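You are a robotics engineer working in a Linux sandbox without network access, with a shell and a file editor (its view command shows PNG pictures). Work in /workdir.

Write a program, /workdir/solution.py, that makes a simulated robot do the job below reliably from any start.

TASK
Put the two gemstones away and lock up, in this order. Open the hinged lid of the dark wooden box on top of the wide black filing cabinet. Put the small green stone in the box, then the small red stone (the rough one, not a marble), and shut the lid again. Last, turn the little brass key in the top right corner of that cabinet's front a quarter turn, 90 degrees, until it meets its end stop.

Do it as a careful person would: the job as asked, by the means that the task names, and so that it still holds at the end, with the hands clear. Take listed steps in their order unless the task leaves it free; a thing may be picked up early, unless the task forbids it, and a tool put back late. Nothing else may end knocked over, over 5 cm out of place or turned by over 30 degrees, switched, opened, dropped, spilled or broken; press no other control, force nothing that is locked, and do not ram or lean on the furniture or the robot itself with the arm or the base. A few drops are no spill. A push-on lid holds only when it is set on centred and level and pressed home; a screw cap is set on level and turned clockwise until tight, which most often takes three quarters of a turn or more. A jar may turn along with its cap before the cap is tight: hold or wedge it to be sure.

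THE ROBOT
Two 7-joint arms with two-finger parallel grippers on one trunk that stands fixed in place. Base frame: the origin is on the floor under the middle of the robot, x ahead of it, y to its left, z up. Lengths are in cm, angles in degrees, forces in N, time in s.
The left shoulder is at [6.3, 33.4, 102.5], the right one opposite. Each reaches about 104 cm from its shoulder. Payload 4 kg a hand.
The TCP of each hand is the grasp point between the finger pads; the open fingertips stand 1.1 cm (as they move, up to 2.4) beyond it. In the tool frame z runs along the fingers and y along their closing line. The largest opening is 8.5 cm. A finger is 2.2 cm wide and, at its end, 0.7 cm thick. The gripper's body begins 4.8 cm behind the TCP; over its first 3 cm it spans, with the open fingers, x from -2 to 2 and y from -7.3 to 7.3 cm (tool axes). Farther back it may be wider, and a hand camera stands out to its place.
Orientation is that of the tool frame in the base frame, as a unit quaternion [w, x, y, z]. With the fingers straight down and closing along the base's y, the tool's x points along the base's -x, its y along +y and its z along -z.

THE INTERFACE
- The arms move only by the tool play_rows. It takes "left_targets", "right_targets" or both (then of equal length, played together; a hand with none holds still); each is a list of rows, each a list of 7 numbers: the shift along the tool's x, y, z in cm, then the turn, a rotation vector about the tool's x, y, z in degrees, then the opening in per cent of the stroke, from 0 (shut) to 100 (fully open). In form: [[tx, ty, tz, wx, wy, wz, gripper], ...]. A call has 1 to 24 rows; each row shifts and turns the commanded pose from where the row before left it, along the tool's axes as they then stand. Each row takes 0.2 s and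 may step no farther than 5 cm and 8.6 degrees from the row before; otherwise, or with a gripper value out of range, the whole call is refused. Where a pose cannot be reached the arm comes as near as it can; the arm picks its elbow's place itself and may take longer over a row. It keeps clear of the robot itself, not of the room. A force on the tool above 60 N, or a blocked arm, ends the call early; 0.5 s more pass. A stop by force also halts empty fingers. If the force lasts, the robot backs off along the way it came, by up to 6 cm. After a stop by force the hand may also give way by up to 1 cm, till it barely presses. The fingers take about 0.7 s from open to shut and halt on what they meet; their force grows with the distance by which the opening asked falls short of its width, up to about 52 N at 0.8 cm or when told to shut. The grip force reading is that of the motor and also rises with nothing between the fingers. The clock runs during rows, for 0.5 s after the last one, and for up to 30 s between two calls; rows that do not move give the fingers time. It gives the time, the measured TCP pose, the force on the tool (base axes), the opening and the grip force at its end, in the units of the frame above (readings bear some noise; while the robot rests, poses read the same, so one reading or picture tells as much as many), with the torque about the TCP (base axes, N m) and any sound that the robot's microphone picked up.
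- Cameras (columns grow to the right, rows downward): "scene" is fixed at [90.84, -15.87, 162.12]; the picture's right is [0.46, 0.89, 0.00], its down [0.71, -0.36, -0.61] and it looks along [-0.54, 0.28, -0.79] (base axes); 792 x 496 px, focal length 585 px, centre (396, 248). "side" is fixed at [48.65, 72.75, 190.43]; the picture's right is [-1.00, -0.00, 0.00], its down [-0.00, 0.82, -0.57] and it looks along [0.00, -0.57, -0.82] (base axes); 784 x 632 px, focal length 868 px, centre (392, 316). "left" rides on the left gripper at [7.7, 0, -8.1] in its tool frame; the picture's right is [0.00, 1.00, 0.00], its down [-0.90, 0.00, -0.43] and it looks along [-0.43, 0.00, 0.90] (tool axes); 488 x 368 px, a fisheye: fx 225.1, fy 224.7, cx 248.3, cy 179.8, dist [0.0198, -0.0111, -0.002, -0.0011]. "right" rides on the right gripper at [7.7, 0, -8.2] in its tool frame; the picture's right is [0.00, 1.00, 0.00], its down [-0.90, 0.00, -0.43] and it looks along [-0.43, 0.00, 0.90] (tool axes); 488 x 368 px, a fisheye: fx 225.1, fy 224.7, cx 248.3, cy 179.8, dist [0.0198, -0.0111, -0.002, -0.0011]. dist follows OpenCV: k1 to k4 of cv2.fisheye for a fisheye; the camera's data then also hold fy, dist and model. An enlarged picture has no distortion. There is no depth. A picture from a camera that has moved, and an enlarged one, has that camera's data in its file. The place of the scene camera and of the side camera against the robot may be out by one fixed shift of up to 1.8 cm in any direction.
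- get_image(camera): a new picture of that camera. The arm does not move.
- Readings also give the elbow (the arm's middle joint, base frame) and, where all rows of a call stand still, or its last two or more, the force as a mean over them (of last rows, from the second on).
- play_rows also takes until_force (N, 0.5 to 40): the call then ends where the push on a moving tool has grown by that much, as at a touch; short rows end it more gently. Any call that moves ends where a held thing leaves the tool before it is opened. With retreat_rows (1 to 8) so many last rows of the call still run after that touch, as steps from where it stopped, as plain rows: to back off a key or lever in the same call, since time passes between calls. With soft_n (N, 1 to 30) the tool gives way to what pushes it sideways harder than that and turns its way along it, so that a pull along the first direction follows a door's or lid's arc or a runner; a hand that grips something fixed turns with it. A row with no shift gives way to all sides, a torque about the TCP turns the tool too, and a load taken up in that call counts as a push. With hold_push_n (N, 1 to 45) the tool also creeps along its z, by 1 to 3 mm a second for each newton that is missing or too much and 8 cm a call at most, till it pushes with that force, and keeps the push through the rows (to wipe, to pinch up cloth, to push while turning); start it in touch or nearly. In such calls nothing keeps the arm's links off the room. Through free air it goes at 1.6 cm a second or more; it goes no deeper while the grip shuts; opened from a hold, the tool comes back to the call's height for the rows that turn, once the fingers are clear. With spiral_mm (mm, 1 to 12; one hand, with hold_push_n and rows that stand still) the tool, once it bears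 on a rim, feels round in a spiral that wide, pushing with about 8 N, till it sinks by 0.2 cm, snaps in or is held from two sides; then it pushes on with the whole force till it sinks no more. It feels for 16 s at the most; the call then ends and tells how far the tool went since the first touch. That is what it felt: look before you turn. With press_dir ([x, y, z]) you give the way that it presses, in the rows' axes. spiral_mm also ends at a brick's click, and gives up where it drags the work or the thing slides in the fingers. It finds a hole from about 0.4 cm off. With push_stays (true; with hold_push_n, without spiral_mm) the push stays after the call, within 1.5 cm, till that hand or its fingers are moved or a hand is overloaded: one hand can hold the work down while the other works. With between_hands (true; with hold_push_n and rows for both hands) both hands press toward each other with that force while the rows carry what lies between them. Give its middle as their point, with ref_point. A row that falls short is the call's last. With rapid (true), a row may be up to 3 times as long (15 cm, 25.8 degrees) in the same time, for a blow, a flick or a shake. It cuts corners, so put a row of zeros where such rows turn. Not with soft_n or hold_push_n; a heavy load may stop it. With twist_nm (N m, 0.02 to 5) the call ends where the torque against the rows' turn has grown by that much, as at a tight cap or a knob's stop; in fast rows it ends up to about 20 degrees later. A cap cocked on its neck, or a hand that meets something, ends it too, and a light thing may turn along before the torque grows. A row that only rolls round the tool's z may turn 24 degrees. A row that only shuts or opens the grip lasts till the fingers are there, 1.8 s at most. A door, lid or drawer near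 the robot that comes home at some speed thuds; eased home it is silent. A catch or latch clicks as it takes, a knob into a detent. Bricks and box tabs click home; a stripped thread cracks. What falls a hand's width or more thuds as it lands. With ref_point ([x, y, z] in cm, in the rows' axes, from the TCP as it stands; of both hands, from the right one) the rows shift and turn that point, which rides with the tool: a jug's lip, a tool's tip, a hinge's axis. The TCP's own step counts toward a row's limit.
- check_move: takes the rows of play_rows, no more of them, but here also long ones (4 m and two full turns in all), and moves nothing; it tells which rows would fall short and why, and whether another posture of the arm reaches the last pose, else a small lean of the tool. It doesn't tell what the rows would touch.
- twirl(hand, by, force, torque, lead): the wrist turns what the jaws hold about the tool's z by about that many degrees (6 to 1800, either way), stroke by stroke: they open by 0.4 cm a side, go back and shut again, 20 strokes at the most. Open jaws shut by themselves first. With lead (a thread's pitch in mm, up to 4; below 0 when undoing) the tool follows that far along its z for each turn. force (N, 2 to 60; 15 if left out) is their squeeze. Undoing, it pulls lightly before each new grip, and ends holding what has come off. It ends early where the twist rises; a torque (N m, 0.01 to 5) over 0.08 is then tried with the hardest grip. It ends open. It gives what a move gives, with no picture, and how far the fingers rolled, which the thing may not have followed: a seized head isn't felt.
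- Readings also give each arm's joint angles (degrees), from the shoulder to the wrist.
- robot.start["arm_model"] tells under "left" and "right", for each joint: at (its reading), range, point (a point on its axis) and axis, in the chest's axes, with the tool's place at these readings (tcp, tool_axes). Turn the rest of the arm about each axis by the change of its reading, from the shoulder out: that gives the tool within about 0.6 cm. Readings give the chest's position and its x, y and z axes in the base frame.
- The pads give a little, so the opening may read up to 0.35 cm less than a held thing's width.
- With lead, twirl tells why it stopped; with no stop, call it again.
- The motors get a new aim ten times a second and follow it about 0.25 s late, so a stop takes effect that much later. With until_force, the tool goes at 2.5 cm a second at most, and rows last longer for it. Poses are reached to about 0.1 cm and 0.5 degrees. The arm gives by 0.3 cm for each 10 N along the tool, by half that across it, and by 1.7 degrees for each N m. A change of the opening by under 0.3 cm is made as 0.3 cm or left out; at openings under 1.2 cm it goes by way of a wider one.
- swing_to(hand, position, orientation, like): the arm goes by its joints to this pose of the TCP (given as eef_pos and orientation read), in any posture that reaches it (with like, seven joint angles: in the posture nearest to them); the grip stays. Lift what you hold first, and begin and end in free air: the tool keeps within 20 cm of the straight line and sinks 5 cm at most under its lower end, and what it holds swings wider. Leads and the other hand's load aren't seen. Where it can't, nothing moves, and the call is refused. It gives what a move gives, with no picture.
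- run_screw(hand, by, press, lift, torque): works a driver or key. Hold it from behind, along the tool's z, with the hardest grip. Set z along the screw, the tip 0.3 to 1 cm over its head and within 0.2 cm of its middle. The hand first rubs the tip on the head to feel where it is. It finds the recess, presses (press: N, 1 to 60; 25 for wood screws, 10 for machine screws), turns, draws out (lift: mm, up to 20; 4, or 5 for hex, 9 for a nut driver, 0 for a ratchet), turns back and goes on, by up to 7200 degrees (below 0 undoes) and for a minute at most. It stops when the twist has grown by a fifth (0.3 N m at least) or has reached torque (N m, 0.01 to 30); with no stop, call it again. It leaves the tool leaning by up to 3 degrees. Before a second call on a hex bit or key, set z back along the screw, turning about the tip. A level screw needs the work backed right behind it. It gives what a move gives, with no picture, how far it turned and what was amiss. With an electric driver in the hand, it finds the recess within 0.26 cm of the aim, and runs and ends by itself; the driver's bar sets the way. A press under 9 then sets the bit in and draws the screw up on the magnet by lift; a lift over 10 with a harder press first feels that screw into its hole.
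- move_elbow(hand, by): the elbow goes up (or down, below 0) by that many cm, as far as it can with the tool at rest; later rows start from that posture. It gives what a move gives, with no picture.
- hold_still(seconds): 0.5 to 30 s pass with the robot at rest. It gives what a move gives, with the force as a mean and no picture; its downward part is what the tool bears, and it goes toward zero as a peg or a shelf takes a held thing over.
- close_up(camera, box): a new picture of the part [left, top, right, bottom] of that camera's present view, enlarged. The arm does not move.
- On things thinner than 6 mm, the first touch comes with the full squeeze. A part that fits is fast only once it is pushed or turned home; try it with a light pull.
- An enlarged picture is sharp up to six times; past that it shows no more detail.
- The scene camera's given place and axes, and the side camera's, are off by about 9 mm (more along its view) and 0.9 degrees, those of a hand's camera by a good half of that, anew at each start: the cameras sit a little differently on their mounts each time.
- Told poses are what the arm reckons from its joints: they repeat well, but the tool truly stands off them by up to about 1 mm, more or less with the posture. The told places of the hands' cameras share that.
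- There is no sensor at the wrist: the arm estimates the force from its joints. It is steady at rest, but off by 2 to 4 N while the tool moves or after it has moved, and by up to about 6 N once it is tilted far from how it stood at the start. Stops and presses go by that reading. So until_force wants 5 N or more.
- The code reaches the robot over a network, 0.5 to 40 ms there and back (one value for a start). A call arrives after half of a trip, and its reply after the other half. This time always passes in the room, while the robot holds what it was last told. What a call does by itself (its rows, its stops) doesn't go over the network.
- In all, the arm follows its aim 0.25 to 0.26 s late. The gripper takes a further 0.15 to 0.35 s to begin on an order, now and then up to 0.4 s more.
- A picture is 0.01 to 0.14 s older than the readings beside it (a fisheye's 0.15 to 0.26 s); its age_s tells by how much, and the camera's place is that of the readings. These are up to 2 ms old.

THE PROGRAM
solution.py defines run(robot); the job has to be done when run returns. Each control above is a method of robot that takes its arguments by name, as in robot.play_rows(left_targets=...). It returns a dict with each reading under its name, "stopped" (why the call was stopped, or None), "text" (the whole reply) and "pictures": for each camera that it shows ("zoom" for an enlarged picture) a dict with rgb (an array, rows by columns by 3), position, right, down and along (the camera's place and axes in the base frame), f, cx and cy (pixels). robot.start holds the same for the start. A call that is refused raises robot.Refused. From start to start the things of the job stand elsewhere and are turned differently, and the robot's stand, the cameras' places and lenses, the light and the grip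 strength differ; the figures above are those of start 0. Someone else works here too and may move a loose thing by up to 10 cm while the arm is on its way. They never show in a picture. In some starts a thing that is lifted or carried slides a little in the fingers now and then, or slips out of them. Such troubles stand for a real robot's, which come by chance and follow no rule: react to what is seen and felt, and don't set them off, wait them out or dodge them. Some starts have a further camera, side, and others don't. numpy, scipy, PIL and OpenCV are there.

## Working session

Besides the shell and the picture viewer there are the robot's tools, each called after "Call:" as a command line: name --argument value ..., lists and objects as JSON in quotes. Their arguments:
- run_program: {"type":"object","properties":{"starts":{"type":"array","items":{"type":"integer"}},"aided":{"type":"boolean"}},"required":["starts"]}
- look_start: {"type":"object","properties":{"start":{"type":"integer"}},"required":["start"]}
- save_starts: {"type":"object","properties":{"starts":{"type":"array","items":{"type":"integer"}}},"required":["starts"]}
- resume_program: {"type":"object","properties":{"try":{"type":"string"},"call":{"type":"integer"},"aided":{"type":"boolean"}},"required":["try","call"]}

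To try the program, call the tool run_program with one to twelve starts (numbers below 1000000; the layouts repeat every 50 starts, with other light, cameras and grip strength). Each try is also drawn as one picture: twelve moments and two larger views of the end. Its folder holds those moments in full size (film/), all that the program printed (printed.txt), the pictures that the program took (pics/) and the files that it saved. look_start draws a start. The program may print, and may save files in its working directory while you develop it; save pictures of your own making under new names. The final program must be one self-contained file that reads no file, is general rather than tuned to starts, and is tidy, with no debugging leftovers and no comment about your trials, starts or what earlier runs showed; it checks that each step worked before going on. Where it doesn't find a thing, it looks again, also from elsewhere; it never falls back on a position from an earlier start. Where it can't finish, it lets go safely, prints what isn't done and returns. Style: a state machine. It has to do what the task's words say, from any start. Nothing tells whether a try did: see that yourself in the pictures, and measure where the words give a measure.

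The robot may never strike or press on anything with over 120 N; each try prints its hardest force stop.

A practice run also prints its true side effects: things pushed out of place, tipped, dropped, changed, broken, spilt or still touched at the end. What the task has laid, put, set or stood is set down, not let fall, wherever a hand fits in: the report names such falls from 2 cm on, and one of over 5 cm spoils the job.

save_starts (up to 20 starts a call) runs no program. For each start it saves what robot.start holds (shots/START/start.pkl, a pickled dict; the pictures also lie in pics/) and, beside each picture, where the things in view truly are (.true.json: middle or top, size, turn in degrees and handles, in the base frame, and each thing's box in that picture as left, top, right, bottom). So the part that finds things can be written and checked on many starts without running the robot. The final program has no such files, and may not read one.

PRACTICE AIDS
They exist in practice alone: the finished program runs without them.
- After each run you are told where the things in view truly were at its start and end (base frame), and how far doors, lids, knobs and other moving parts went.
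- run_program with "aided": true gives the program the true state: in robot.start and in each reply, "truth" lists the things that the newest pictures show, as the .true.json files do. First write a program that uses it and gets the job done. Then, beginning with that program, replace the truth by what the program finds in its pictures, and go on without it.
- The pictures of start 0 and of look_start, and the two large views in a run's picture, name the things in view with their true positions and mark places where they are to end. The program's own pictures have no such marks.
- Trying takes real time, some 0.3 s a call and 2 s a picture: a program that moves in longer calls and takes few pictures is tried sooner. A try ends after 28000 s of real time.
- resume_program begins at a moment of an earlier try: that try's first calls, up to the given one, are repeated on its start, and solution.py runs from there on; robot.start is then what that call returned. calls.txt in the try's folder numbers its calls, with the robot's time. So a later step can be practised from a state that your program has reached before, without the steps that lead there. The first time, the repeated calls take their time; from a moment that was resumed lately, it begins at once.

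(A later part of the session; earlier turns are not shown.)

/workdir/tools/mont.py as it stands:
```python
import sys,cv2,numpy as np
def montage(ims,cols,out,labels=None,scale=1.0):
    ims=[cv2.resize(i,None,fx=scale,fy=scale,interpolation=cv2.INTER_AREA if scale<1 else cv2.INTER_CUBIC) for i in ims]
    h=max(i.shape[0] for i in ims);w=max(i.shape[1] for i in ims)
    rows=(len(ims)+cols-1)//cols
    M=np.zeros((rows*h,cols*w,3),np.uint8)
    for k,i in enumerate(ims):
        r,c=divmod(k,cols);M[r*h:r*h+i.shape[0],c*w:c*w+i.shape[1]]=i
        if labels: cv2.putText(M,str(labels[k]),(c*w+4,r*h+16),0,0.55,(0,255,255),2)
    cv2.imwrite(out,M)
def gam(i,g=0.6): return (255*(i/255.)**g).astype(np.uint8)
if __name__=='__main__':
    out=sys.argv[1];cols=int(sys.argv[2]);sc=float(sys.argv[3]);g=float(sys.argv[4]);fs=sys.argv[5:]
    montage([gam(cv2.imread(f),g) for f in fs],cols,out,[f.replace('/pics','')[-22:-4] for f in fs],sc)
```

```bash
cd /workdir; cat src/50_arm.py; sed -n 1,215p src/60_job.py
```

```text
# ---------------------------------------------------------------- the arms

class Arm:
    """One arm with its gripper and its camera."""
    SEEDS = np.array([[15, 30, swivel, 70, 0, bend, roll] for swivel, bend, roll in
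                      [(0, 55, -120), (0, 55, 0), (0, 55, 120), (0, -45, -120), (0, -45, 0), (0, -45, 120),
                       (45, 55, -60), (-45, 55, 60)]], float)

    def __init__(self, robot, side):
        self.robot, self.side, self.chain = robot, side, Chain(robot.start, side)
        self.read(robot.start)
        self.asked, self.mount, self.sight = STROKE, np.eye(4), None
        self.load = self.held = None                # the stone in the fingers, and its frame in the tool's
        self.doubt, self.rng = 0.0, np.random.default_rng(4)
        rest = shift([34, np.sign(self.chain.shoulder[1]) * 33, 112]) @ hand_down(0.0, 37)
        self.ready = self.chain.inverse(rest[None], np.array([[20, -20, 0, 120, 0, 45, -30.0]]), 50, pull=0.5)[0][0]

    def at_rest(self):
        """The room that this arm takes up while it waits."""
        hand = apply(self.chain.forward(self.ready)[0], hand_balls(STROKE)[0])
        return [Cloud(self.chain.link_balls(self.ready)[0], 7.0), Cloud(hand, 4.0)]

    def balls(self):
        """The hand, with what it holds, as balls in the tool's frame."""
        centres, radii = hand_balls(round(max(self.gap, self.asked), 1))
        if self.load:
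            return np.vstack([centres, place_of(self.held)]), np.append(radii, self.load.length / 2)
        return centres, radii

    def seeds(self):
        return np.vstack([self.SEEDS, self.joints])

    def whim(self, count):
        """Noise on the costs of plans, so that a step that failed is tried in another way."""
        return self.doubt * self.rng.random(count)

    def read(self, reply):
        self.pose, self.joints = read_pose(reply, self.side), np.array(reply[self.side + "_joint angles"])
        self.gap, self.squeeze = reply[self.side + "_finger_gap"], reply[self.side + "_gripper_force"]
        return reply.get("stopped")

    def rows(self, poses, step, turn):
        rows, pose = [], self.pose
        for goal in poses:
            twist, way = turn_between(pose, goal), place_of(goal) - place_of(pose)
            count = int(np.ceil(max(np.linalg.norm(way) / step, np.linalg.norm(twist) / turn, 0.1)))
            for _ in range(count):
                rows.append([*map(float, [*way / count @ pose[:3, :3], *twist / count]), 100 * self.asked / STROKE])
                pose = shift(way / count) @ pose @ spin(twist / count, 1.0)
        return rows

    def move(self, poses, step=3.0, turn=6.0, **stops):
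        """Takes the tool straight through the poses; tells why it was stopped, if it was."""
        rows = self.rows(poses, step, turn)
        for begin in range(0, len(rows), 24):
            stopped = self.read(self.robot.play_rows(**{self.side + "_targets": rows[begin:begin + 24]}, **stops))
            if stopped:
                return stopped
        return None

    def reach(self, poses, **options):
        """As move, where nothing should be in the way."""
        stopped = self.move(poses, **options)
        if stopped or np.linalg.norm(place_of(self.pose) - place_of(poses[-1])) > 0.8:
            raise Trouble(f"the {self.side} hand did not get there ({stopped})")

    def check(self, poses):
        rows = self.rows(poses, 400, 360)
        if "every row is in reach" not in self.robot.check_move(**{self.side + "_targets": rows})["text"]:
            raise Trouble(f"the {self.side} arm cannot follow the path")

    def grip(self, gap):
        gap = float(np.clip(gap, 0, STROKE))
        if abs(gap - self.asked) > 0.05:
            self.asked = gap
            self.read(self.robot.play_rows(**{self.side + "_targets": [[0] * 6 + [100 * gap / STROKE]]}))

    def swing(self, joints, splits=2):
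        """Goes by the joints to a posture nearby."""
        pose, begin = self.chain.forward(joints)[0], self.joints
        if np.abs(joints - begin).max() < 1.5:
            return None
        try:
            reply = self.robot.swing_to(hand=self.side, position=place_of(pose).tolist(), like=joints.tolist(),
                                        orientation=np.roll(Rotation.from_matrix(pose[:3, :3]).as_quat(), 1).tolist())
        except self.robot.Refused:
            if not splits:
                return self.reach([pose])
            self.swing((begin + joints) / 2, splits - 1)
            return self.swing(joints, splits - 1)
        if self.read(reply):
            raise Trouble(f"the {self.side} arm was stopped on its way ({reply['stopped']})")

    def travel(self, joints, scene):
        """Goes round everything in the scene to a posture."""
        for via in plan_transit(self, scene, joints):
            hops = int(np.ceil(np.max(np.abs(via - self.joints) / [40, 40, 40, 40, 60, 60, 190]) - 0.01))
            for posture in np.linspace(self.joints, via, hops + 1)[1:]:
                self.swing(posture)

    def settle(self):
        self.read(self.robot.hold_still(seconds=0.5))

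    def picture(self, box=None):
        """A view through the hand's camera; with box, that part of it enlarged."""
        if box is None:
            picture = self.robot.get_image(camera=self.side)["pictures"][self.side]
        else:
            picture = self.robot.close_up(camera=self.side, box=box)["pictures"]["zoom"]
        return View(picture, self.mount, self.pose, self.gap, self.sight and self.sight.cast, bool(self.load))

    def look(self):
        self.settle()
        return self.picture()

    def look_at(self, point, radius):
        self.settle()
        return self.picture_of(point, radius)

    def picture_of(self, point, radius):
        """An enlarged view of the room round a point."""
        point = apply(self.sight.tool @ np.linalg.inv(self.pose), point)
        size = np.array(self.sight.rgb.shape[1::-1])
        half = np.clip(radius * self.sight.scale(point), 35, 100)
        middle = np.clip(self.sight.project(point), half + 25, size - half - 25)
        return self.picture([int(edge) for edge in (*middle - half, *middle + half)])

    def calibrate(self):
        """Finds how the camera truly sits on the hand, from where it sees the fingers. Where they do not
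        stand out well, the hand rolls to see them against something else."""
        fits = []
        for roll in (0, 40, -40):
            self.swing(self.ready + roll * np.eye(7)[6])
            views = []
            for gap in (0, STROKE):
                self.grip(gap)
                self.settle()
                views.append(self.picture([134, 146, 362, 340]))
            fits.append(fit_mount(*views))
            if fits[-1][1] > 0.7:
                break
        self.swing(self.ready)
        mount, agreeing = best_fit(fits)
        if agreeing < 0.5:
            raise Trouble(f"the {self.side} camera does not see the fingers clearly")
        self.mount = mount
        self.sight = self.look()

# ---------------------------------------------------------------- the job

class Job:
    """The state machine. Each state is a method that returns the next one, or None at the end."""
    TRIES, STEPS = 5, 70

    def __init__(self, robot):
        self.robot = robot
        self.right, self.left = self.arms = Arm(robot, "right"), Arm(robot, "left")
        self.right.chain.trunk += self.left.at_rest()
        self.left.chain.trunk += self.right.at_rest()
        self.arm = self.right                       # the arm at work; the other one waits
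        self.scene = Scene(stones=[Stone("green", 3.5, 2.8, 2.9, (-0.15, -0.35), on_rock=True),
                                   Stone("red", 4.0, 3.1, 4.2, (0.27, 0.4))])
        self.box_views = []                         # the last look at the whole box
        self.box_home = None                        # where it stood before it was touched
        self.way_out = []                           # poses that lead the hand back into the open
        self.key = self.key_stop = None             # the key as last seen, and its angle at the end stop
        self.lid_swings = self.box_slides = self.stone_shifts = 0
        self.box_lost = self.key_turned = False
        self.failures = Counter()

    def run(self):
        state = self.prepare
        for _ in range(self.STEPS):
            try:
                state = state()
            except (Trouble, self.robot.Refused) as trouble:
                print(f"{state.__name__}: {trouble}")
                state = self.after_trouble(state)
            if state is None:
                break
        self.finish()

    def after_trouble(self, state):
        step = state.__name__, len(self.loose_stones())
        self.failures[step] += 1
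        self.box_lost = state in (self.prepare, self.survey, self.inspect)
        for arm in self.arms:
            arm.doubt = 0.8 * (self.failures[step] - 1)
        return self.recover if self.failures[step] < self.TRIES else None

    def loose_stones(self):
        return [stone for stone in self.scene.stones if not stone.stowed]

    # -- moves and looks that the states share

    def best_plan(self, planner, good):
        """The arm for a task, with its plan: the one at work if it is good enough, else the better one."""
        offers = []
        for arm in [self.arm] if self.arm.load else self.arms:
            plan = planner(arm)
            if plan:
                offers.append((plan.cost + (arm is self.left), arm, plan))
                if plan.cost < good:
                    break
        return min(offers, key=lambda offer: offer[0])[1:] if offers else (None, None)

    def go(self, arm, plan):
        """Brings an arm to the beginning of its plan."""
        if not plan:
            raise Trouble("neither arm can get there")
        if arm is not self.arm:
            self.arm.travel(self.arm.ready, self.scene)
            self.arm = arm
        arm.travel(plan.joints, self.scene)
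        if not arm.load:
            arm.grip(plan.gap or STROKE)

    def withdraw(self):
        if self.way_out:
            poses, self.way_out = self.way_out, []
            self.arm.move(poses)

    def view_of(self, points, distance, towards=Z, apart=()):
        """Takes a camera to where it sees the points well."""
        points, eyes = points.reshape(-1, 3), [view.eye for view in apart]

        def planner(arm):
            return plan_look(arm, self.scene, points, distance, towards, eyes)

        plan = planner(self.arm)
        self.go(*((self.arm, plan) if plan and plan.cost < 9 else self.best_plan(planner, 9)))

    def overview(self, earlier, height=5.0):
        """A new view of the cabinet's top, above all of what the earlier ones did not show."""
        points = over_top(self.scene.cabinet, height, 4.0).reshape(-1, 3)
        if self.scene.box:
            points = points[self.scene.box.body().distance(points) > 1]
        seen = sum((view.sees(points, self.scene.screens()) for view in earlier), np.zeros(len(points), int))
        self.view_of(np.repeat(points, np.where(seen > 0, 1, 4), axis=0), 50, apart=earlier)
        return self.arm.look()

    def refit_box(self, views, earlier=(), angles=()):
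        """Measures the box anew from close by; it has to be about where it was."""
        box = track_box(views, self.scene.box, earlier, angles)
        if box is None:
            raise Trouble("the box is not where it was")
        self.scene.box, self.scene.lid_unsure = box, False
        if not self.lid_swings and not self.box_slides:
            self.box_home = box.frame

    def box_astray(self):
        """Whether the box stands so far from its home that it should be put back."""
        off = np.linalg.inv(self.box_home) @ self.scene.box.frame
        return np.linalg.norm(place_of(off)) > 2.5 or abs(heading_of(off)) > 15

    def check_stone(self, stone):
        """Makes sure that a stone still lies where it was measured, if the camera can see that place."""
        view = self.arm.look_at(stone.middle, 6)
        if view.sees(plane(shift(stone.middle), *[(-1, 0, 1)] * 2, 0.3), self.scene.screens()).all():
            found = find_stone([view], self.scene, stone)
            if found is None or np.linalg.norm(found - stone.spot) > 1.2:
                stone.middle = found
                raise Trouble(f"the {stone.name} stone is not where it was")

    def check_load(self):
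        if self.arm.gap < 1.2:
            raise Trouble("the stone is not in the fingers")

    def let_go(self):
        self.arm.grip(self.arm.gap + 0.9)
        self.arm.load = None
        self.withdraw()

    # -- states

    def prepare(self):
        """Both arms take up their waiting places and check their cameras; they look for the cabinet."""
        views = []
        for arm in self.arms:
            arm.travel(arm.ready, self.scene)
            if arm.sight is None:
                arm.calibrate()
            views += [arm.sight, View(self.robot.start["pictures"][arm.side], arm.mount,
                                      read_pose(self.robot.start, arm.side), cast=arm.sight.cast)]
        self.scene.cabinet = find_cabinet(views)
        if self.scene.cabinet is None:
            raise Trouble("the cabinet is not in sight")
        return self.survey

    def survey(self):
        """Looks the whole top over, from new places till the box is found."""
        scene, views = self.scene, []
        for count in range(1, 6):
            views.append(self.overview(views))
            if count == 1:
                continue
            if scene.box is None:
                cabinet = find_cabinet(views + [arm.sight for arm in self.arms])
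                scene.cabinet = scene.cabinet if cabinet is None else cabinet
            scene.clutter = {"goblet": find_goblet(views, scene), "dish": find_dish(views, scene)}
            box = find_box(views[-3:], scene, (0.0, 60.0, 90.0) if self.lid_swings else (0.0,))
            if box:
                scene.box = box
                for stone in self.loose_stones():
                    stone.middle = None if stone is self.arm.load else find_stone(views, scene, stone)
                return self.inspect
        raise Trouble("the box is not in sight")

    def inspect(self):
        """Looks at the box from above: how its lid stands, and what is in it."""
        scene, box = self.scene, self.scene.box
        floor = plane(box.frame, *[np.linspace(-5, 5, 4)] * 2, BOX_FLOOR + 1.5).reshape(-1, 3)
        outline = np.concatenate([box.lid().grown(0.5).corners(), box.body().grown(0.5).corners()[::2]])
        self.view_of(np.concatenate([floor, outline]) if box.angle else outline, 34)
        self.box_views = [self.arm.look(), self.arm.picture_of(apply(box.frame, 7 * Z), 12)]
        self.refit_box(self.box_views, angles=(0.0, 45.0, 70.0, 95.0) if self.lid_swings else (0.0,))
        for stone in scene.stones if scene.box.angle else ():
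            found = None if stone is self.arm.load else find_stowed(self.box_views, scene.box, stone)
            if found is not None:
                stone.middle, stone.stowed = found, True
        return self.decide

    def decide(self):
        angle = self.scene.box.angle
        if self.arm.load:
            return self.stow_stone
        if self.loose_stones() and not self.lid_swings and self.box_slides < 2 and not self.box_astray():
            return self.fetch_box
        if self.loose_stones():
            return self.open_lid if angle < 62 or (angle < 86 and self.lid_swings < 2) else self.locate_stone
        if angle > 0:
            return self.shut_lid
        if self.box_astray() and self.box_slides < 5:
            return self.return_box
        return None if self.key_turned else self.turn_key

    def fetch_box(self):
        """Draws a box that is hard to reach a little nearer."""
        place = handier_place(self.right, self.scene)
        return self.open_lid if place is None else self.slide_box(place)

    def return_box(self):
        return self.slide_box(self.box_home)

    def slide_box(self, place):
        arm, plan = self.best_plan(lambda arm: plan_slide(arm, self.scene, place), 5)
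        self.box_slides += 1
        self.go(arm, plan)
        self.refit_box([arm.look()], self.box_views)
        self.way_out = [plan.poses[0]]
        arm.reach(plan.poses[1:2], step=1.0, until_force=12)
        arm.move([arm.pose] * 7 + [plan.poses[2]], step=0.65, turn=3.0, hold_push_n=12 + 2 * self.box_slides,
                 press_dir=(-Z @ arm.pose[:3, :3]).tolist())
        self.way_out = [along(Z, 7) @ arm.pose]
        self.scene.box = Box(shift(0.25 * (place_of(self.scene.box.frame) - place_of(place))) @ place)
        self.withdraw()
        return self.inspect

    def open_lid(self):
        angle = self.scene.box.angle
        targets = [target for target in LID_OPENINGS if target[0] > angle + 6]
        arm, plan = self.best_plan(lambda arm: plan_lid(arm, self.scene, targets), 5)
```

```bash
cd /workdir; sed -n 215,424p src/60_job.py; cat src/90_dev.py
```

```text
        arm, plan = self.best_plan(lambda arm: plan_lid(arm, self.scene, targets), 5)
        if not plan and angle >= 62:
            self.lid_swings += 1
            return self.decide
        self.swing_lid(arm, plan)
        return self.inspect

    def shut_lid(self):
        targets = [(0, 0)] + [(angle, 6) for angle in (60, 72) if angle < self.scene.box.angle - 12]
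        self.swing_lid(*self.best_plan(lambda arm: plan_lid(arm, self.scene, targets), 5))
        return self.inspect

    def swing_lid(self, arm, plan):
        """Takes the lid by its tab to the plan's angle."""
        self.go(arm, plan)
        (hold, target), views = plan.detail, []
        for stage in (1, 2):
            views.append(arm.look_at(place_of(self.scene.box.tab().frame), 16 - 4 * stage))
            views += [arm.picture()] * (stage == 1)
            self.refit_box(views, self.box_views)
            path = swing_path(hold, self.scene.box, target, 22)
            if stage == 1:
                self.way_out = [arm.pose]
                arm.reach(path[1:2])
        arm.check(path[1::2])
        self.way_out.insert(0, path[1])
        arm.reach(path[1:3], step=0.5, until_force=12)
        arm.grip(hold.openings()[1])
        if isinstance(hold, Pinch) and arm.squeeze < 6:
            raise Trouble("the fingers missed the tab")
        box, self.scene.lid_unsure = self.scene.box, True
        self.lid_swings += 1
        stopped = arm.move(eased_swing(hold, box, target))
        x, _, z = apply(np.linalg.inv(box.frame), place_of(arm.pose)) - HINGE
        self.scene.box = replace(box, angle=np.degrees(np.arctan2(z, x)).clip(0, 100) if stopped else float(target))
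        off = arm.pose @ along(Z, -4.5) if stopped else shift(place_of(path[-1]) - place_of(path[-2])) @ arm.pose
        self.way_out = [off]
        if stopped:
            raise Trouble(f"the lid did not follow ({stopped})")
        arm.grip(hold.openings()[0])
        self.withdraw()

    def locate_stone(self):
        """Finds the next stone and measures it from above, with the cabinet behind it."""
        scene, stone, views = self.scene, self.loose_stones()[0], []
        while stone.middle is None:
            if len(views) == 5:
                raise Trouble(f"the {stone.name} stone is not in sight")
            views.append(self.overview(views, height=1.0))
            for missing in [each for each in self.loose_stones() if each.middle is None]:
                missing.middle = find_stone(views, scene, missing)
        outward = unit(stone.middle - apply(scene.cabinet, [25, 25, 0]))
        self.view_of(plane(shift(stone.middle), *[(-2.5, 0, 2.5)] * 2), 26, Z + 0.06 * scene.overhang(stone.middle, 4) * outward)
        view = self.arm.look_at(stone.middle, 7)
        measured, stone.spot = measure_stone(view, scene, stone), find_stone([view], scene, stone)
        if measured is None or stone.spot is None:
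            stone.middle = None
            raise Trouble(f"the {stone.name} stone is not where it was")
        stone.middle, stone.heading = measured
        return self.pick_stone

    def pick_stone(self):
        scene, stone = self.scene, self.loose_stones()[0]

        def planner(arm):
            plan = plan_pick(arm, scene, stone)
            if not plan:
                return None
            stow = plan_stow(arm, scene, stone, np.linalg.inv(plan.poses[-1]) @ stone.frame(), stone.width)
            return replace(plan, cost=plan.cost + (min(stow.cost, 12) if stow else 12))

        arm, plan = self.best_plan(planner, 6)
        self.go(arm, plan)
        self.check_stone(stone)
        self.way_out = list(plan.poses[2::-1])
        arm.reach(plan.poses[:3])
        arm.reach(plan.poses[3:], step=0.5, until_force=10)
        self.check_stone(stone)
        arm.grip(stone.firm - 0.1)
        arm.held = np.linalg.inv(arm.pose) @ stone.frame()
        if arm.gap > stone.firm and self.stone_shifts < 3:
            return self.shift_stone
        arm.grip(0)
        self.check_load()
        arm.load, stone.middle, stone.handled = stone, None, True
        self.way_out = side_step(arm, scene, stone, 4.5, 0.0) or self.way_out
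        self.withdraw()
        self.check_load()
        return self.stow_stone

    def shift_stone(self):
        """Slides a stone that sits askew in the fingers into the open, where it can be taken better."""
        arm, stone = self.arm, self.loose_stones()[0]
        self.stone_shifts += 1
        path = side_step(arm, self.scene, stone, 0.1, 13.0)
        if path:
            arm.move(path, step=1.0, until_force=12)
            self.way_out = [along(Z, 9) @ arm.pose]
            stone.middle = apply(arm.pose, place_of(arm.held)) - 0.1 * Z
        self.let_go()
        return self.locate_stone

    def stow_stone(self):
        scene, arm, stone = self.scene, self.arm, self.arm.load
        plan = plan_stow(arm, scene, stone, arm.held, arm.gap)
        if not plan or plan.detail > 1.8:
            better = plan_stow(self.left if arm is self.right else self.right, scene, stone, arm.held, arm.gap)
            if better and (not plan or better.detail < plan.detail - 0.5) and better.detail < 1.8:
                return self.hand_over
        self.go(arm, plan)
        self.check_load()
        before = scene.box
        self.refit_box([arm.look(), arm.picture_of(apply(before.frame, BOX_HEIGHT * Z), 12)], self.box_views)
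        poses = scene.box.frame @ np.linalg.inv(before.frame) @ plan.poses
        self.way_out = list(poses[-3::-1])
        arm.reach(poses[:3])
        self.check_load()
        arm.move([*poses[3:], along(Z, -0.4 * (plan.detail < 0.3)) @ poses[-1]], step=0.5, until_force=7)
        self.check_load()
        stone.fell = False
        self.let_go()
        return self.inspect

    def hand_over(self):
        """Lays the stone down where both arms reach it."""
        self.lay_down()
        return self.locate_stone

    def lay_down(self):
        scene, arm, stone = self.scene, self.arm, self.arm.load
        plan = plan_lay(arm, scene, stone, arm.held, self.arms)
        self.go(arm, plan)
        self.way_out = list(plan.poses[-2::-1])
        arm.move([*plan.poses, along(Z, -0.6) @ plan.poses[-1]], step=0.5, until_force=7)
        self.check_load()
        stone.middle = apply(arm.pose, place_of(arm.held)) * [1, 1, 0] + (scene.top() + STONE_HEIGHT / 2) * Z
        self.let_go()

    def look_at_key(self, views):
        """Measures the key from two sides, and in the views given; returns all the views."""
        scene = self.scene
        corner = plane(scene.cabinet, (-4.0, -1.0), (1, 4, 8), -2.5)
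        for towards in (-0.5 * X - Y + 0.6 * Z, -X + 0.6 * Z):
            self.view_of(corner, 24, towards)
            views = [*views, self.arm.look_at(corner.mean((0, 1)), 7)]
        self.key = find_key(views, scene.cabinet)
        if self.key is None:
            raise Trouble("the key is not in sight")
        return views

    def turn_key(self):
        """Turns the key by its bow, slowly at the end, till the fingers give at its stop."""
        views = self.look_at_key([])
        arm, plan = self.best_plan(lambda arm: plan_key(arm, self.scene, self.key), 9)
        self.go(arm, plan)
        self.key = key = track_key(views + [arm.look_at(place_of(self.key.frame), 5)], self.key)
        if self.key_stop is None:
            self.key_stop = key.angle + KEY_TURN
        slope, roll, lead = plan.detail
        begin = min(key.angle + 2 + lead, self.key_stop - 10)
        poses = functools.partial(key_poses, key.frame, slope, roll)
        self.way_out = list(stand_off(poses(begin), [6]))
        arm.reach(stand_off(poses(begin), [3]))
        arm.reach([poses(begin)], step=0.5, until_force=12)
        arm.grip(0)
        angles = [*np.linspace(begin, self.key_stop - 6, 18)[1:], *self.key_stop + np.linspace(-4, 6, 7)]
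        arm.move(poses(np.array(angles)), twist_nm=1.5)
        self.way_out = [arm.pose @ along(Z, -6)]
        arm.grip(plan.gap)
        self.withdraw()
        return self.check_key

    def check_key(self):
        self.look_at_key([self.arm.look_at(place_of(self.key.frame), 5)])
        if self.key.angle < self.key_stop - 7:
            raise Trouble(f"the key stands {self.key_stop - self.key.angle:.0f} degrees short of its stop")
        self.key_turned = True
        return self.decide

    def recover(self):
        """Frees the hand after trouble, and has things looked at again."""
        arm = self.arm
        arm.settle()
        if arm.load and arm.gap < 1.2:
            arm.load.fell, arm.load = place_of(arm.pose)[2] - self.scene.top() > 4, None
        if not arm.load and self.way_out:
            arm.grip(max(arm.gap + 1.0, arm.asked))
        self.withdraw()
        if self.scene.cabinet is None:
            return self.prepare
        return self.survey if self.box_lost else self.inspect

    def finish(self):
        """Leaves the hands empty and clear, and tells what is not done."""
        for step in (self.recover, lambda: self.arm.load and self.lay_down(), lambda: self.arm.travel(self.arm.ready, self.scene)):
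            try:
                step()
            except (Trouble, self.robot.Refused) as trouble:
                print(f"finish: {trouble}")
        undone = [f"the {stone.name} stone is not in the box" for stone in self.loose_stones()]
        undone += ["the lid is not shut"] * bool(self.scene.box and self.scene.box.angle)
        undone += ["the box is not back in its place"] * bool(self.box_home is not None and self.box_astray())
        undone += ["the key is not turned"] * (not self.key_turned)
        undone += [f"the {stone.name} stone was not set down but slipped into the box"
                   for stone in self.scene.stones if stone.stowed and stone.fell]
        print("Not done: " + "; ".join(undone) if undone else "Done.")


def run(robot):
    Job(robot).run()

# ---- dev only
import pickle, time, traceback, copy
TRUTH = False
np.set_printoptions(precision=2, suppress=True, linewidth=200)
class Spy:
    def __init__(s, robot):
        s.r=robot; s.start=robot.start; s.Refused=robot.Refused; s.truth={}; s.t=0; s.n=0; s.f=open('log.txt','w'); s.views=[]; s.take(robot.start); s.depth=0
    def take(s,r):
        for t in r.get('truth') or []: s.truth[t['name']]=t
    def log(s,*a): print(f'{s.t:6.1f} #{s.n}',*a,file=s.f,flush=True)
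    def __getattr__(s,name):
        def call(**k):
            s.n+=1
            try: r=getattr(s.r,name)(**k)
            except s.Refused as e: s.log('  REFUSED',name,str(e)[:200]); raise
            s.take(r); s.t=r.get('time_s',s.t)
            h=k.get('hand') or ('left' if 'left_targets' in k else 'right')
            if name=='play_rows':
                rows=k[h+'_targets']; snd=[l for l in r['text'].split('\n') if 'sound' in l.lower() or 'heard' in l.lower()]
                s.log('  .rows',h[0],len(rows),f'g{rows[-1][-1]:.0f}','F',r[h+'_contact_force'],'T',r[h+'_wrist_torque'],'gap',r[h+'_finger_gap'],r[h+'_gripper_force'],(r['stopped'] or '')[:150],*snd)
            if name=='swing_to': s.log('  .swing',h[0],np.array(k['position']).round(),'dq',int(np.abs(np.array(r[h+'_joint angles'])-k['like']).max()),r['stopped'] or '')
            if name=='check_move' and 'every row' not in r['text']: s.log('  CHECK',r['text'][:400])
            return r
        return call
def _tbox(T):
    b=T.get('keepsake box'); l=T.get('keepsake box lid')
    if not (b and l): return None
    a=np.array(l['axis']); h1=np.degrees(np.arctan2(a[0],-a[1])); h=b['yaw']-90.; h+=0.5*((h1-h+180)%360-180)
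    B=Box(standing([*b['centre'][:2],h]),float(l['now']) if l['now']>.5 else 0.)
    e=np.mean([np.zeros(3),np.array(l['pivot'])-place_of(B.lid_frame()),np.array(l['handles'][0])-apply(B.lid_frame(),[14.7,0,.4])],0)
    return Box(shift(e*[1,1,0])@B.frame,B.angle)
def _short(x):
    if isinstance(x,Plan): return f'Plan c{x.cost:.1f} gap{x.gap:.1f} {x.detail} q{x.joints.round()}'.replace('np.float64','').replace('np.int64','')
    if isinstance(x,Box):
        v=box_values(x); t=_tbox(SPY.truth)
        if not t: return f'Box{v}'
        d=v-box_values(t); d[2]=(d[2]+180)%360-180
        return f"Box true{box_values(t).round(1)} err{d.round(1)} tab{t.tab().local(place_of(x.tab().frame))}"
    if isinstance(x,Key):
        k=SPY.truth.get('filing cabinet key')
        return f'Key{place_of(x.frame)} {x.angle:.1f}'+(f" err{place_of(x.frame)-k['handles'][0]} now {k['now']}" if k else '')
    if isinstance(x,(tuple,list)): return '('+', '.join(map(_short,x[:1] if x and isinstance(x[0],Column) else x[:3]))+')'
    if isinstance(x,Column): return f'Col{x.foot}'
    if isinstance(x,np.ndarray): return str(x[:3,3] if x.shape==(4,4) else x)
    if isinstance(x,float): return f'{x:.2f}'
    return str(x)
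def _true(name,a,r,tr):
    t=_tbox(SPY.truth)
    if name=='find_box' and t: return t
    if name=='track_box' and t: return t
    return r
CALLS=[]; SCORES=[]; _bf=best_fit
def best_fit(fits):
    r=_bf(fits); SCORES.append(r[1]); return r
def _wrap(name):
    f=globals()[name]
    def g(*a,**k):
        if SPY.depth: return f(*a,**k)
        keep=name[:4] in('find','meas','trac')
        if keep: CALLS.append((name,SPY.t,[[getattr(v,'idx',None) for v in x] if isinstance(x,list) and x and isinstance(x[0],View) else x.idx if isinstance(x,View) else _plain(x) for x in a],copy.deepcopy(SPY.truth)))
        t=time.process_time(); SPY.depth+=1; SCORES.clear()
        try: r=f(*a,**k)
        finally: SPY.depth-=1
        who=a[0].side[0] if isinstance(a[0],Arm) else ''
        st=[x for x in a if isinstance(x,Stone)]; tr=st and SPY.truth.get({'green':'malachite stone','red':'jasper stone'}[st[0].name])
        SPY.log(' ',name,who,f'[{len(CALLS)-1}]' if keep else '',_short(r) if name!='plan_transit' else len(r),*( [st[0].name] if st else []),*(['true',tr['centre'],tr['yaw']] if tr and keep else []),f'{time.process_time()-t:.1f}s',f'score {np.array(SCORES[-2:])}' if name[-4:] in('_box','_key') and keep else '')
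        return _true(name,a,r,tr) if TRUTH else r
    globals()[name]=g
def _plain(x):
    if isinstance(x,(Box,Stone,Scene,Column,Key)): return (type(x).__name__,{k:_plain(v) for k,v in vars(x).items()})
    if isinstance(x,dict): return {k:_plain(v) for k,v in x.items()}
    if isinstance(x,list): return [_plain(v) for v in x]
    return x
for _n in 'fit_mount find_cabinet find_box track_box find_goblet find_dish find_stone find_stowed measure_stone find_key track_key handier_place plan_slide plan_lid plan_pick plan_stow plan_lay plan_key plan_look plan_transit'.split(): _wrap(_n)
_vinit=View.__init__
def _vi(s,picture,*a,**k):
    _vinit(s,picture,*a,**k); s.idx=len(SPY.views); SPY.views.append((picture,a,k,SPY.t))
View.__init__=_vi
def _state(name):
    f=getattr(Job,name)
    def g(self):
        SPY.log(name.upper())
        try: return f(self)
        except Trouble as e: SPY.log('TROUBLE',e); raise
    g.__name__=name; setattr(Job,name,g)
for _n in 'prepare survey inspect fetch_box return_box open_lid shut_lid locate_stone pick_stone shift_stone stow_stone hand_over turn_key check_key recover finish'.split():
    if hasattr(Job,_n): _state(_n)
def run(robot):
    global SPY
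    SPY=Spy(robot)
    try: Job(SPY).run()
    except Exception: SPY.log(traceback.format_exc()); print(traceback.format_exc()[-600:])
    finally:
        for p,*_ in SPY.views: p['rgb']=cv2.imencode('.png',p['rgb'])[1] if p['rgb'].ndim==3 else p['rgb']
        pickle.dump((SPY.views,CALLS),open('views.pkl','wb'))
```

```bash
cd /workdir; cat src/30_views.py; cat tools/carrytest.py tools/dev.py
```

```text
# ---------------------------------------------------------------- pictures

class View:
    """A picture with its camera; mount is the correction of the camera's pose, in its own axes."""

    def __init__(self, picture, mount, tool, gap=STROKE, cast=None, loaded=False):
        self.told = shift(picture["position"])
        self.told[:3, :3] = np.transpose([picture["right"], picture["down"], picture["along"]])
        self.pose, self.tool, self.gap, self.loaded = self.told @ mount, tool, gap, loaded
        self.focal = np.array([picture["f"], picture.get("fy", picture["f"])])
        self.centre = np.array([picture["cx"], picture["cy"]]) - 0.5
        self.lens = picture["dist"] if picture.get("model") == "fisheye" else None
        self.rgb = picture["rgb"].astype(np.float32)
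        self.cast = self.own_cast() if cast is None else cast

    @property
    def eye(self):
        return place_of(self.pose)

    def project(self, points, pose=None):
        pose = self.pose if pose is None else pose
        local = (points - place_of(pose)) @ pose[:3, :3]
        flat, depth = local[..., :2], local[..., 2:]
        if self.lens is None:
            return self.centre + self.focal * flat / np.maximum(depth, 0.01)
        radius = np.linalg.norm(flat, axis=-1, keepdims=True) + 1e-9
        angle = np.arctan2(radius, depth)
        return self.centre + self.focal * flat / radius * angle * np.polyval([*self.lens[::-1], 1], angle ** 2)

    def at(self, image, points):
        return sample(image, self.project(points))

    def scale(self, points):
        """Pixels to the cm at these points."""
        return self.focal[0] / np.linalg.norm(points - self.eye, axis=-1)

    def open(self):
        return self.mask(self.gap, self.loaded)

    def mask(self, gap, loaded):
        """1 where the picture shows the room, 0 on the hand with its load and outside the lens's circle."""
        mask = np.ones(self.rgb.shape[:2], np.float32)
        if self.lens is not None:
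            rows, columns = np.indices(mask.shape)
            mask[np.hypot(columns - self.centre[0], rows - self.centre[1]) > self.focal[0]] = 0
        centres, radii = hand_balls(round(gap, 1))
        ahead = (centres[:, 2] > -9.6) & (np.abs(centres[:, 0]) < 3)
        centres, radii = centres[ahead], radii[ahead]
        if loaded:
            centres, radii = np.vstack([centres, (fingertip(gap) - 0.7) * Z]), np.append(radii, 1.7)
        centres = apply(self.tool, centres)
        for pixel, radius in zip(self.project(centres), self.scale(centres) * (1.15 * radii + 0.2)):
            cv2.circle(mask, tuple(int(c) for c in pixel.clip(-9999, 9999)), int(radius), 0, -1)
        return mask

    def own_cast(self):
        """The colour cast, as logarithms, taking the dark parts of the picture to be grey."""
        shown = blur(self.rgb, 1.0)[self.open > 0]
        dark = shown[shown.sum(1) <= np.percentile(shown.sum(1), 35)] + 4
        return np.median(np.log(dark / dark.mean(1, keepdims=True)), 0)

    def tones(self):
        """Brightness, redness and yellowness, on a logarithmic scale."""
        rgb = blur(self.rgb, 0.6 if self.lens is not None else 0.9)
        red, green, blue = np.moveaxis(np.log(rgb + 4) - self.cast, -1, 0)
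        return np.dstack([0.5 * np.log(rgb.mean(-1) + 8), red - green, 0.6 * (green - blue)]).astype(np.float32)

    def soft_tones(self):
        return blur(self.tones, 1.3 if self.lens is not None else 3.0)

    def sees(self, points, blocks=()):
        seen = self.at(self.open, points) > 0.99
        for block in blocks:
            seen &= ~block.hides(points, self.eye)
        return seen


def sample(image, pixels):
    """The image at these pixels, interpolated; 0 outside of it."""
    flat = pixels.reshape(-1, 2).astype(np.float32)
    rows = np.pad(flat, ((0, -len(flat) % 1024), (0, 0))).reshape(-1, 1024, 2)
    values = cv2.remap(image, rows, None, cv2.INTER_LINEAR).reshape((-1,) + image.shape[2:])
    return values[:len(flat)].reshape(pixels.shape[:-1] + image.shape[2:])


def blur(image, pixels):
    return cv2.GaussianBlur(image, (0, 0), pixels)


def plane(frame, xs, ys, z=0.0):
    """A raster of points in a frame's xy plane; rows go along x."""
    x, y = np.meshgrid(xs, ys, indexing="ij")
    return apply(frame, np.stack([x, y, np.full(x.shape, z)], -1).reshape(-1, 3)).reshape(x.shape + (3,))


def cross_cuts(pixels, offsets):
    """For edges given by their two ends' pixels: the unit normals, and rows of pixels across them."""
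    first, last = pixels[..., 0, :], pixels[..., 1, :]
    normal = unit((last - first)[..., ::-1] * [1, -1] + 1e-9)
    spots = np.linspace(first, last, 7, axis=-2)
    return normal, spots[..., None, :, :] + np.asarray(offsets)[:, None, None] * normal[..., None, None, :]


def edge_steps(image, pixels, width):
    """By how much the image changes across each edge."""
    sides = sample(image, cross_cuts(pixels, (-width, width))[1]).mean(-2)
    return np.linalg.norm(sides[..., 1, :] - sides[..., 0, :], axis=-1)


def snap_edges(image, pixels, reach):
    """For each edge, the strongest step in the image within reach: its normal, its line's level, its strength."""
    offsets = np.arange(-np.ceil(2 * reach) - 4, np.ceil(2 * reach) + 5) / 2
    normal, cuts = cross_cuts(pixels, offsets)
    profiles = sample(image, cuts).mean(-2)
    steps = np.linalg.norm(profiles[:, 4:] - profiles[:, :-4], axis=-1)
    peaks = (steps[:, 1:-1] >= steps[:, :-2]) & (steps[:, 1:-1] >= steps[:, 2:])
    best = (peaks * steps[:, 1:-1] * np.exp(-0.5 * (offsets[3:-3] / reach) ** 2)).argmax(1)
    rows = np.arange(len(best))
    before, peak, after = (steps[rows, best + k] for k in range(3))
    offset = offsets[3:-3][best] + np.clip(0.25 * (after - before) / (2 * peak - before - after + 1e-9), -0.3, 0.3)
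    return normal, (normal * pixels.mean(1)).sum(-1) + offset, peak * peaks[rows, best]


def fit_edges(outlines, guess, spread, reaches, begin=None, contrast=0.12):
    """Fits a model's edges to those in the pictures; returns its values and the share of edges that agree.

    outlines(values) lists, for each picture, its image and a function from values to the edges' end pixels.
    """
    guess = np.array(guess, float)
    values = guess if begin is None else begin
    for reach in reaches:
        marks = [(pixels, *snap_edges(image, pixels(values), reach)) for image, pixels in outlines(values)
                 if len(pixels(values))]
        if not marks:
            return values, 0.0
        weights = np.tanh(np.concatenate([mark[3] for mark in marks]) / contrast) ** 2

        def misses(trial):
            return np.concatenate([(normal * pixels(trial).mean(1)).sum(-1) - level for pixels, normal, level, _ in marks])

        def residuals(trial):
            miss = misses(trial)
            return np.concatenate([weights * miss / 0.6 / np.hypot(1, miss / (0.35 * reach + 0.2)) ** 0.85,
                                   (trial - guess) / spread])

        values = least_squares(residuals, values, x_scale=spread, max_nfev=25).x
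    return values, float(np.mean(weights * (np.abs(misses(values)) < 1.0)))


def pieces(ends, count):
    """Cuts edges, given by their ends, into shorter ones."""
    ends = np.asarray(ends, float)
    cuts = np.linspace(ends[:, 0], ends[:, 1], count + 1, axis=1)
    return np.stack([cuts[:, :-1], cuts[:, 1:]], 2).reshape(-1, 2, 3)


def mount_pose(values):
    values = np.asarray(values)
    return shift(values[..., :3]) @ spin(values[..., 3:], np.ones(values.shape[:-1]))


def pad_outline(gap):
    """The edges of the finger pads that the hand's camera sees against the room."""
    y, tip, edges = gap / 2, fingertip(gap), []
    for side in (1, -1):
        inner, outer = side * y, side * (y + PAD_THICKNESS)
        edges += [[(1.03, inner + 0.12 * side, tip - 0.2), (1.03, outer - 0.12 * side, tip - 0.2)]]
        if gap > 4:
            edges += list(pieces([[(-0.6, inner, tip), (0.6, inner, tip)]], 2))
            edges += list(pieces([[(-1.1, inner, tip - 0.6), (-1.1, inner, tip - 3.2)]], 3))
        else:
            edges += [[(1.1, outer - 0.07 * side, tip - 0.45), (1.1, outer - 0.07 * side, tip - 0.9)]]
    return np.array(edges)


def fit_mount(shut, spread):
    """How a hand's camera truly sits, from pictures at one pose with the fingers shut and spread, and the
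    share of the pads' edges that agree."""
    change = np.abs(np.log(blur(shut.rgb, 0.7) + 25) - np.log(blur(spread.rgb, 0.7) + 25))
    edges = apply(shut.tool, np.concatenate([pad_outline(shut.gap), pad_outline(spread.gap)]))
    local = apply(np.linalg.inv(shut.told), edges.reshape(-1, 3))
    play = np.array([0.45, 0.45, 0.6, 0.35, 0.35, 0.35])

    def pixels(values):
        moved = apply(np.linalg.inv(mount_pose(values)), local)
        return shut.project(moved, np.eye(4)).reshape(moved.shape[:-2] + (-1, 2, 2))

    coarse = blur(np.minimum(change, 0.5), 2.5)

    def rate(values):
        return -edge_steps(coarse, pixels(values), 4.0).mean(-1)

    across, down, depth = grid(*[np.arange(-1.61, 1.62, 0.07)] * 2, np.arange(-2.4, 2.71, 0.3))
    trials = np.pad(np.stack([across, down, depth], -1), ((0, 0), (0, 3)))
    rough = refine(rate, trials[rate(trials).argmin()], [0.04, 0.04, 0.15, 0, 0, 0.6], rounds=5, count=120)[0][0]
    image = blur(np.abs(shut.rgb - spread.rgb), 0.7) / 120
    found, agreeing = fit_edges(lambda _: [(image, pixels)], np.zeros(6), play, (5, 2.5, 1.5), begin=rough)
    return mount_pose(found), agreeing
exec(open('/workdir/tools/plantest.py').read().split("if __name__")[0])
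def carry_(i):
    job,sc=make(i); sc.box.angle=97.; out=[]; paths=[]
    for st in sc.stones:
        a=job.right; a.load=None; a.joints=a.ready; p=plan_pick(a,sc,st)
        if not p: out.append('-'); continue
        a.joints=a.chain.track(p.poses[None],p.joints[None])[0][0,-1]; a.pose=p.poses[-1]; a.gap=a.asked=st.width
        a.load,a.held=st,np.linalg.inv(p.poses[-1])@st.frame(); keep=st.middle; st.middle=None
        lp=side_step(a,sc,st,4.5,0.) or list(p.poses[2::-1])
        a.joints=a.chain.track(np.array(lp)[None],a.joints[None])[0][0,-1]; a.pose=lp[-1]
        q=plan_stow(a,sc,st,a.held,a.gap)
        if not q: out.append('s-'); continue
        t=time.time()
        try: r=np.array([a.joints,*plan_transit(a,sc,q.joints)])
        except Trouble: out.append('NOWAY'); continue
        t=time.time()-t
        js=np.concatenate([np.linspace(u,v,20) for u,v in zip(r,r[1:])]); T=a.chain.forward(js)[0]; pl=place_of(T)
        ds=np.linalg.norm(np.diff(pl,axis=0),axis=1); room=hand_clearance(T,a.balls(),sc.solids())
        out.append(f'n{len(r)-1} L{ds.sum():3.0f} zmax{pl[:,2].max()-72:3.0f} zmean{(pl[1:,2]*ds).sum()/ds.sum()-72:3.0f} over{sc.overhang(pl,5).max():.0f} room{room.min():.1f} dq{np.abs(np.diff(r,axis=0)).max(1).sum():4.0f} t{t:.0f}')
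        st.middle=apply(q.poses[-1],place_of(a.held))
    return f'{i:2d} '+' | '.join(out)
if __name__=='__main__':
    import multiprocessing as mp
    for l in mp.Pool(2).imap(carry_,[int(x) for x in sys.argv[1:]] or range(40)): print(l,flush=True)
import sys,time,pickle,json,glob,os
sys.path.insert(0,'/workdir/tools')
for _f in sorted(glob.glob('/workdir/src/[0-8]*.py')): exec(compile(open(_f).read(),_f,'exec'))
from mont import montage,gam
np.set_printoptions(precision=2,suppress=True,linewidth=200)
def truth(i):
    T={}
    for f in glob.glob(f'/workdir/shots/{i%50}/pics/*.true.json'):
        for t in json.load(open(f))['things']: T[t['name']]=t
    return T
def true_box(i):
    b=truth(i)['keepsake box']; return Box(shift([*b['centre'][:2],72])@spin(Z,b['yaw']-90.))
def true_cab(i):
    k=truth(i)['filing cabinet key']['pivot']; return shift([k[0]+.6,k[1]-4.2,72])
def meta(i):
    out={}
    for x in pickle.load(open(f'/workdir/runs/008_start{i}/meta.pkl','rb')):
        T=shift(x['pose'][0]); T[:3,:3]=x['pose'][1]; out[x['tag'],x['hand']]=(x['pic'],T,x['gap'])
    return out
SETS=(0,52,103,64,118,69,78,132)
def u8(a,lo=0,hi=255):
    a=np.clip((a-lo)/(hi-lo)*255,0,255).astype(np.uint8)
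    return a[...,::-1].copy() if a.ndim==3 else cv2.cvtColor(a,cv2.COLOR_GRAY2BGR)
class Run:
    def __init__(s,d):
        s.raw,s.calls=pickle.load(open(f'/workdir/runs/{d}/views.pkl','rb')); s.cache={}; s.states=[(float(l.split()[0]),l.split()[2]) for l in open(f'/workdir/runs/{d}/log.txt') if len(l.split())==3 and l.split()[2].isupper()]
    def state(s,t): return [n for u,n in s.states if u<t][-1]
    def carry(s,t): return s.state(t) in('STOW_STONE','SURVEY','INSPECT')
    def view(s,i):
        if i not in s.cache:
            p,a,k,t=s.raw[i]; k=dict(k,loaded=True) if len(a)==4 and 1.9<a[2]<3.15 and s.carry(t) else k; p=dict(p); p['rgb']=cv2.imdecode(p['rgb'],1) if p['rgb'].ndim<3 else p['rgb']
            v=View(p,*a,**k); v.t=t; v.idx=i; s.cache[i]=v
        return s.cache[i]
    def un(s,x):
        if isinstance(x,tuple) and len(x)==2 and isinstance(x[1],dict) and isinstance(x[0],str): return globals()[x[0]](**({'firm':2.9} if x[0]=='Stone' else {})|{k:s.un(v) for k,v in x[1].items()})
        if isinstance(x,dict): return {k:s.un(v) for k,v in x.items()}
        if isinstance(x,list): return [s.un(v) for v in x]
        return x
    def args(s,n):
        name,t,a,tr=s.calls[n]; a=list(a)
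        a[0]=[s.view(i) for i in a[0]] if isinstance(a[0],list) else s.view(a[0])
        return [a[0]]+[s.un(x) for x in a[1:]]
    def truth(s,n): return s.calls[n][3]
    def tbox(s,n):
        T=s.truth(n); b=T['keepsake box']; l=T.get('keepsake box lid')
        return Box(shift([*b['centre'][:2],72])@spin(Z,b['yaw']-90.),float(l['now']) if l else 0.)
def img(v,g=0.6,s=1):
    im=u8(255*(np.clip(v.rgb,0,255)/255)**g)
    return cv2.resize(im,None,fx=s,fy=s,interpolation=cv2.INTER_CUBIC) if s!=1 else im
def draw(im,v,edges,c=(0,255,0),s=1):
    for e in np.asarray(edges).reshape(-1,2,3):
        p=(v.project(np.linspace(e[0],e[1],8))+.5)*s-.5
        cv2.polylines(im,[np.round(p.clip(-5000,5000)*8).astype(np.int32)],False,c,1,cv2.LINE_AA,3)
    return im
def drawbox(im,v,b,c=(0,255,0),s=1):
    for bl in (b.body(),b.lid(),b.tab()): draw(im,v,carry(bl.frame,bl.edges(v.eye)),c,s)
    return im
def sheet(ims,name,cols=3,h=None):
    h=h or max(i.shape[0] for i in ims)
    ims=[cv2.resize(i,(int(i.shape[1]*h/i.shape[0]),h),interpolation=cv2.INTER_AREA) if i.shape[0]!=h else i for i in ims]
    rows=[np.hstack(ims[k:k+cols]) for k in range(0,len(ims),cols)]; w=max(r.shape[1] for r in rows)
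    cv2.imwrite('/workdir/view/'+name+'.jpg',np.vstack([np.pad(r,((0,0),(0,w-r.shape[1]),(0,0))) for r in rows]),[1,90])
```

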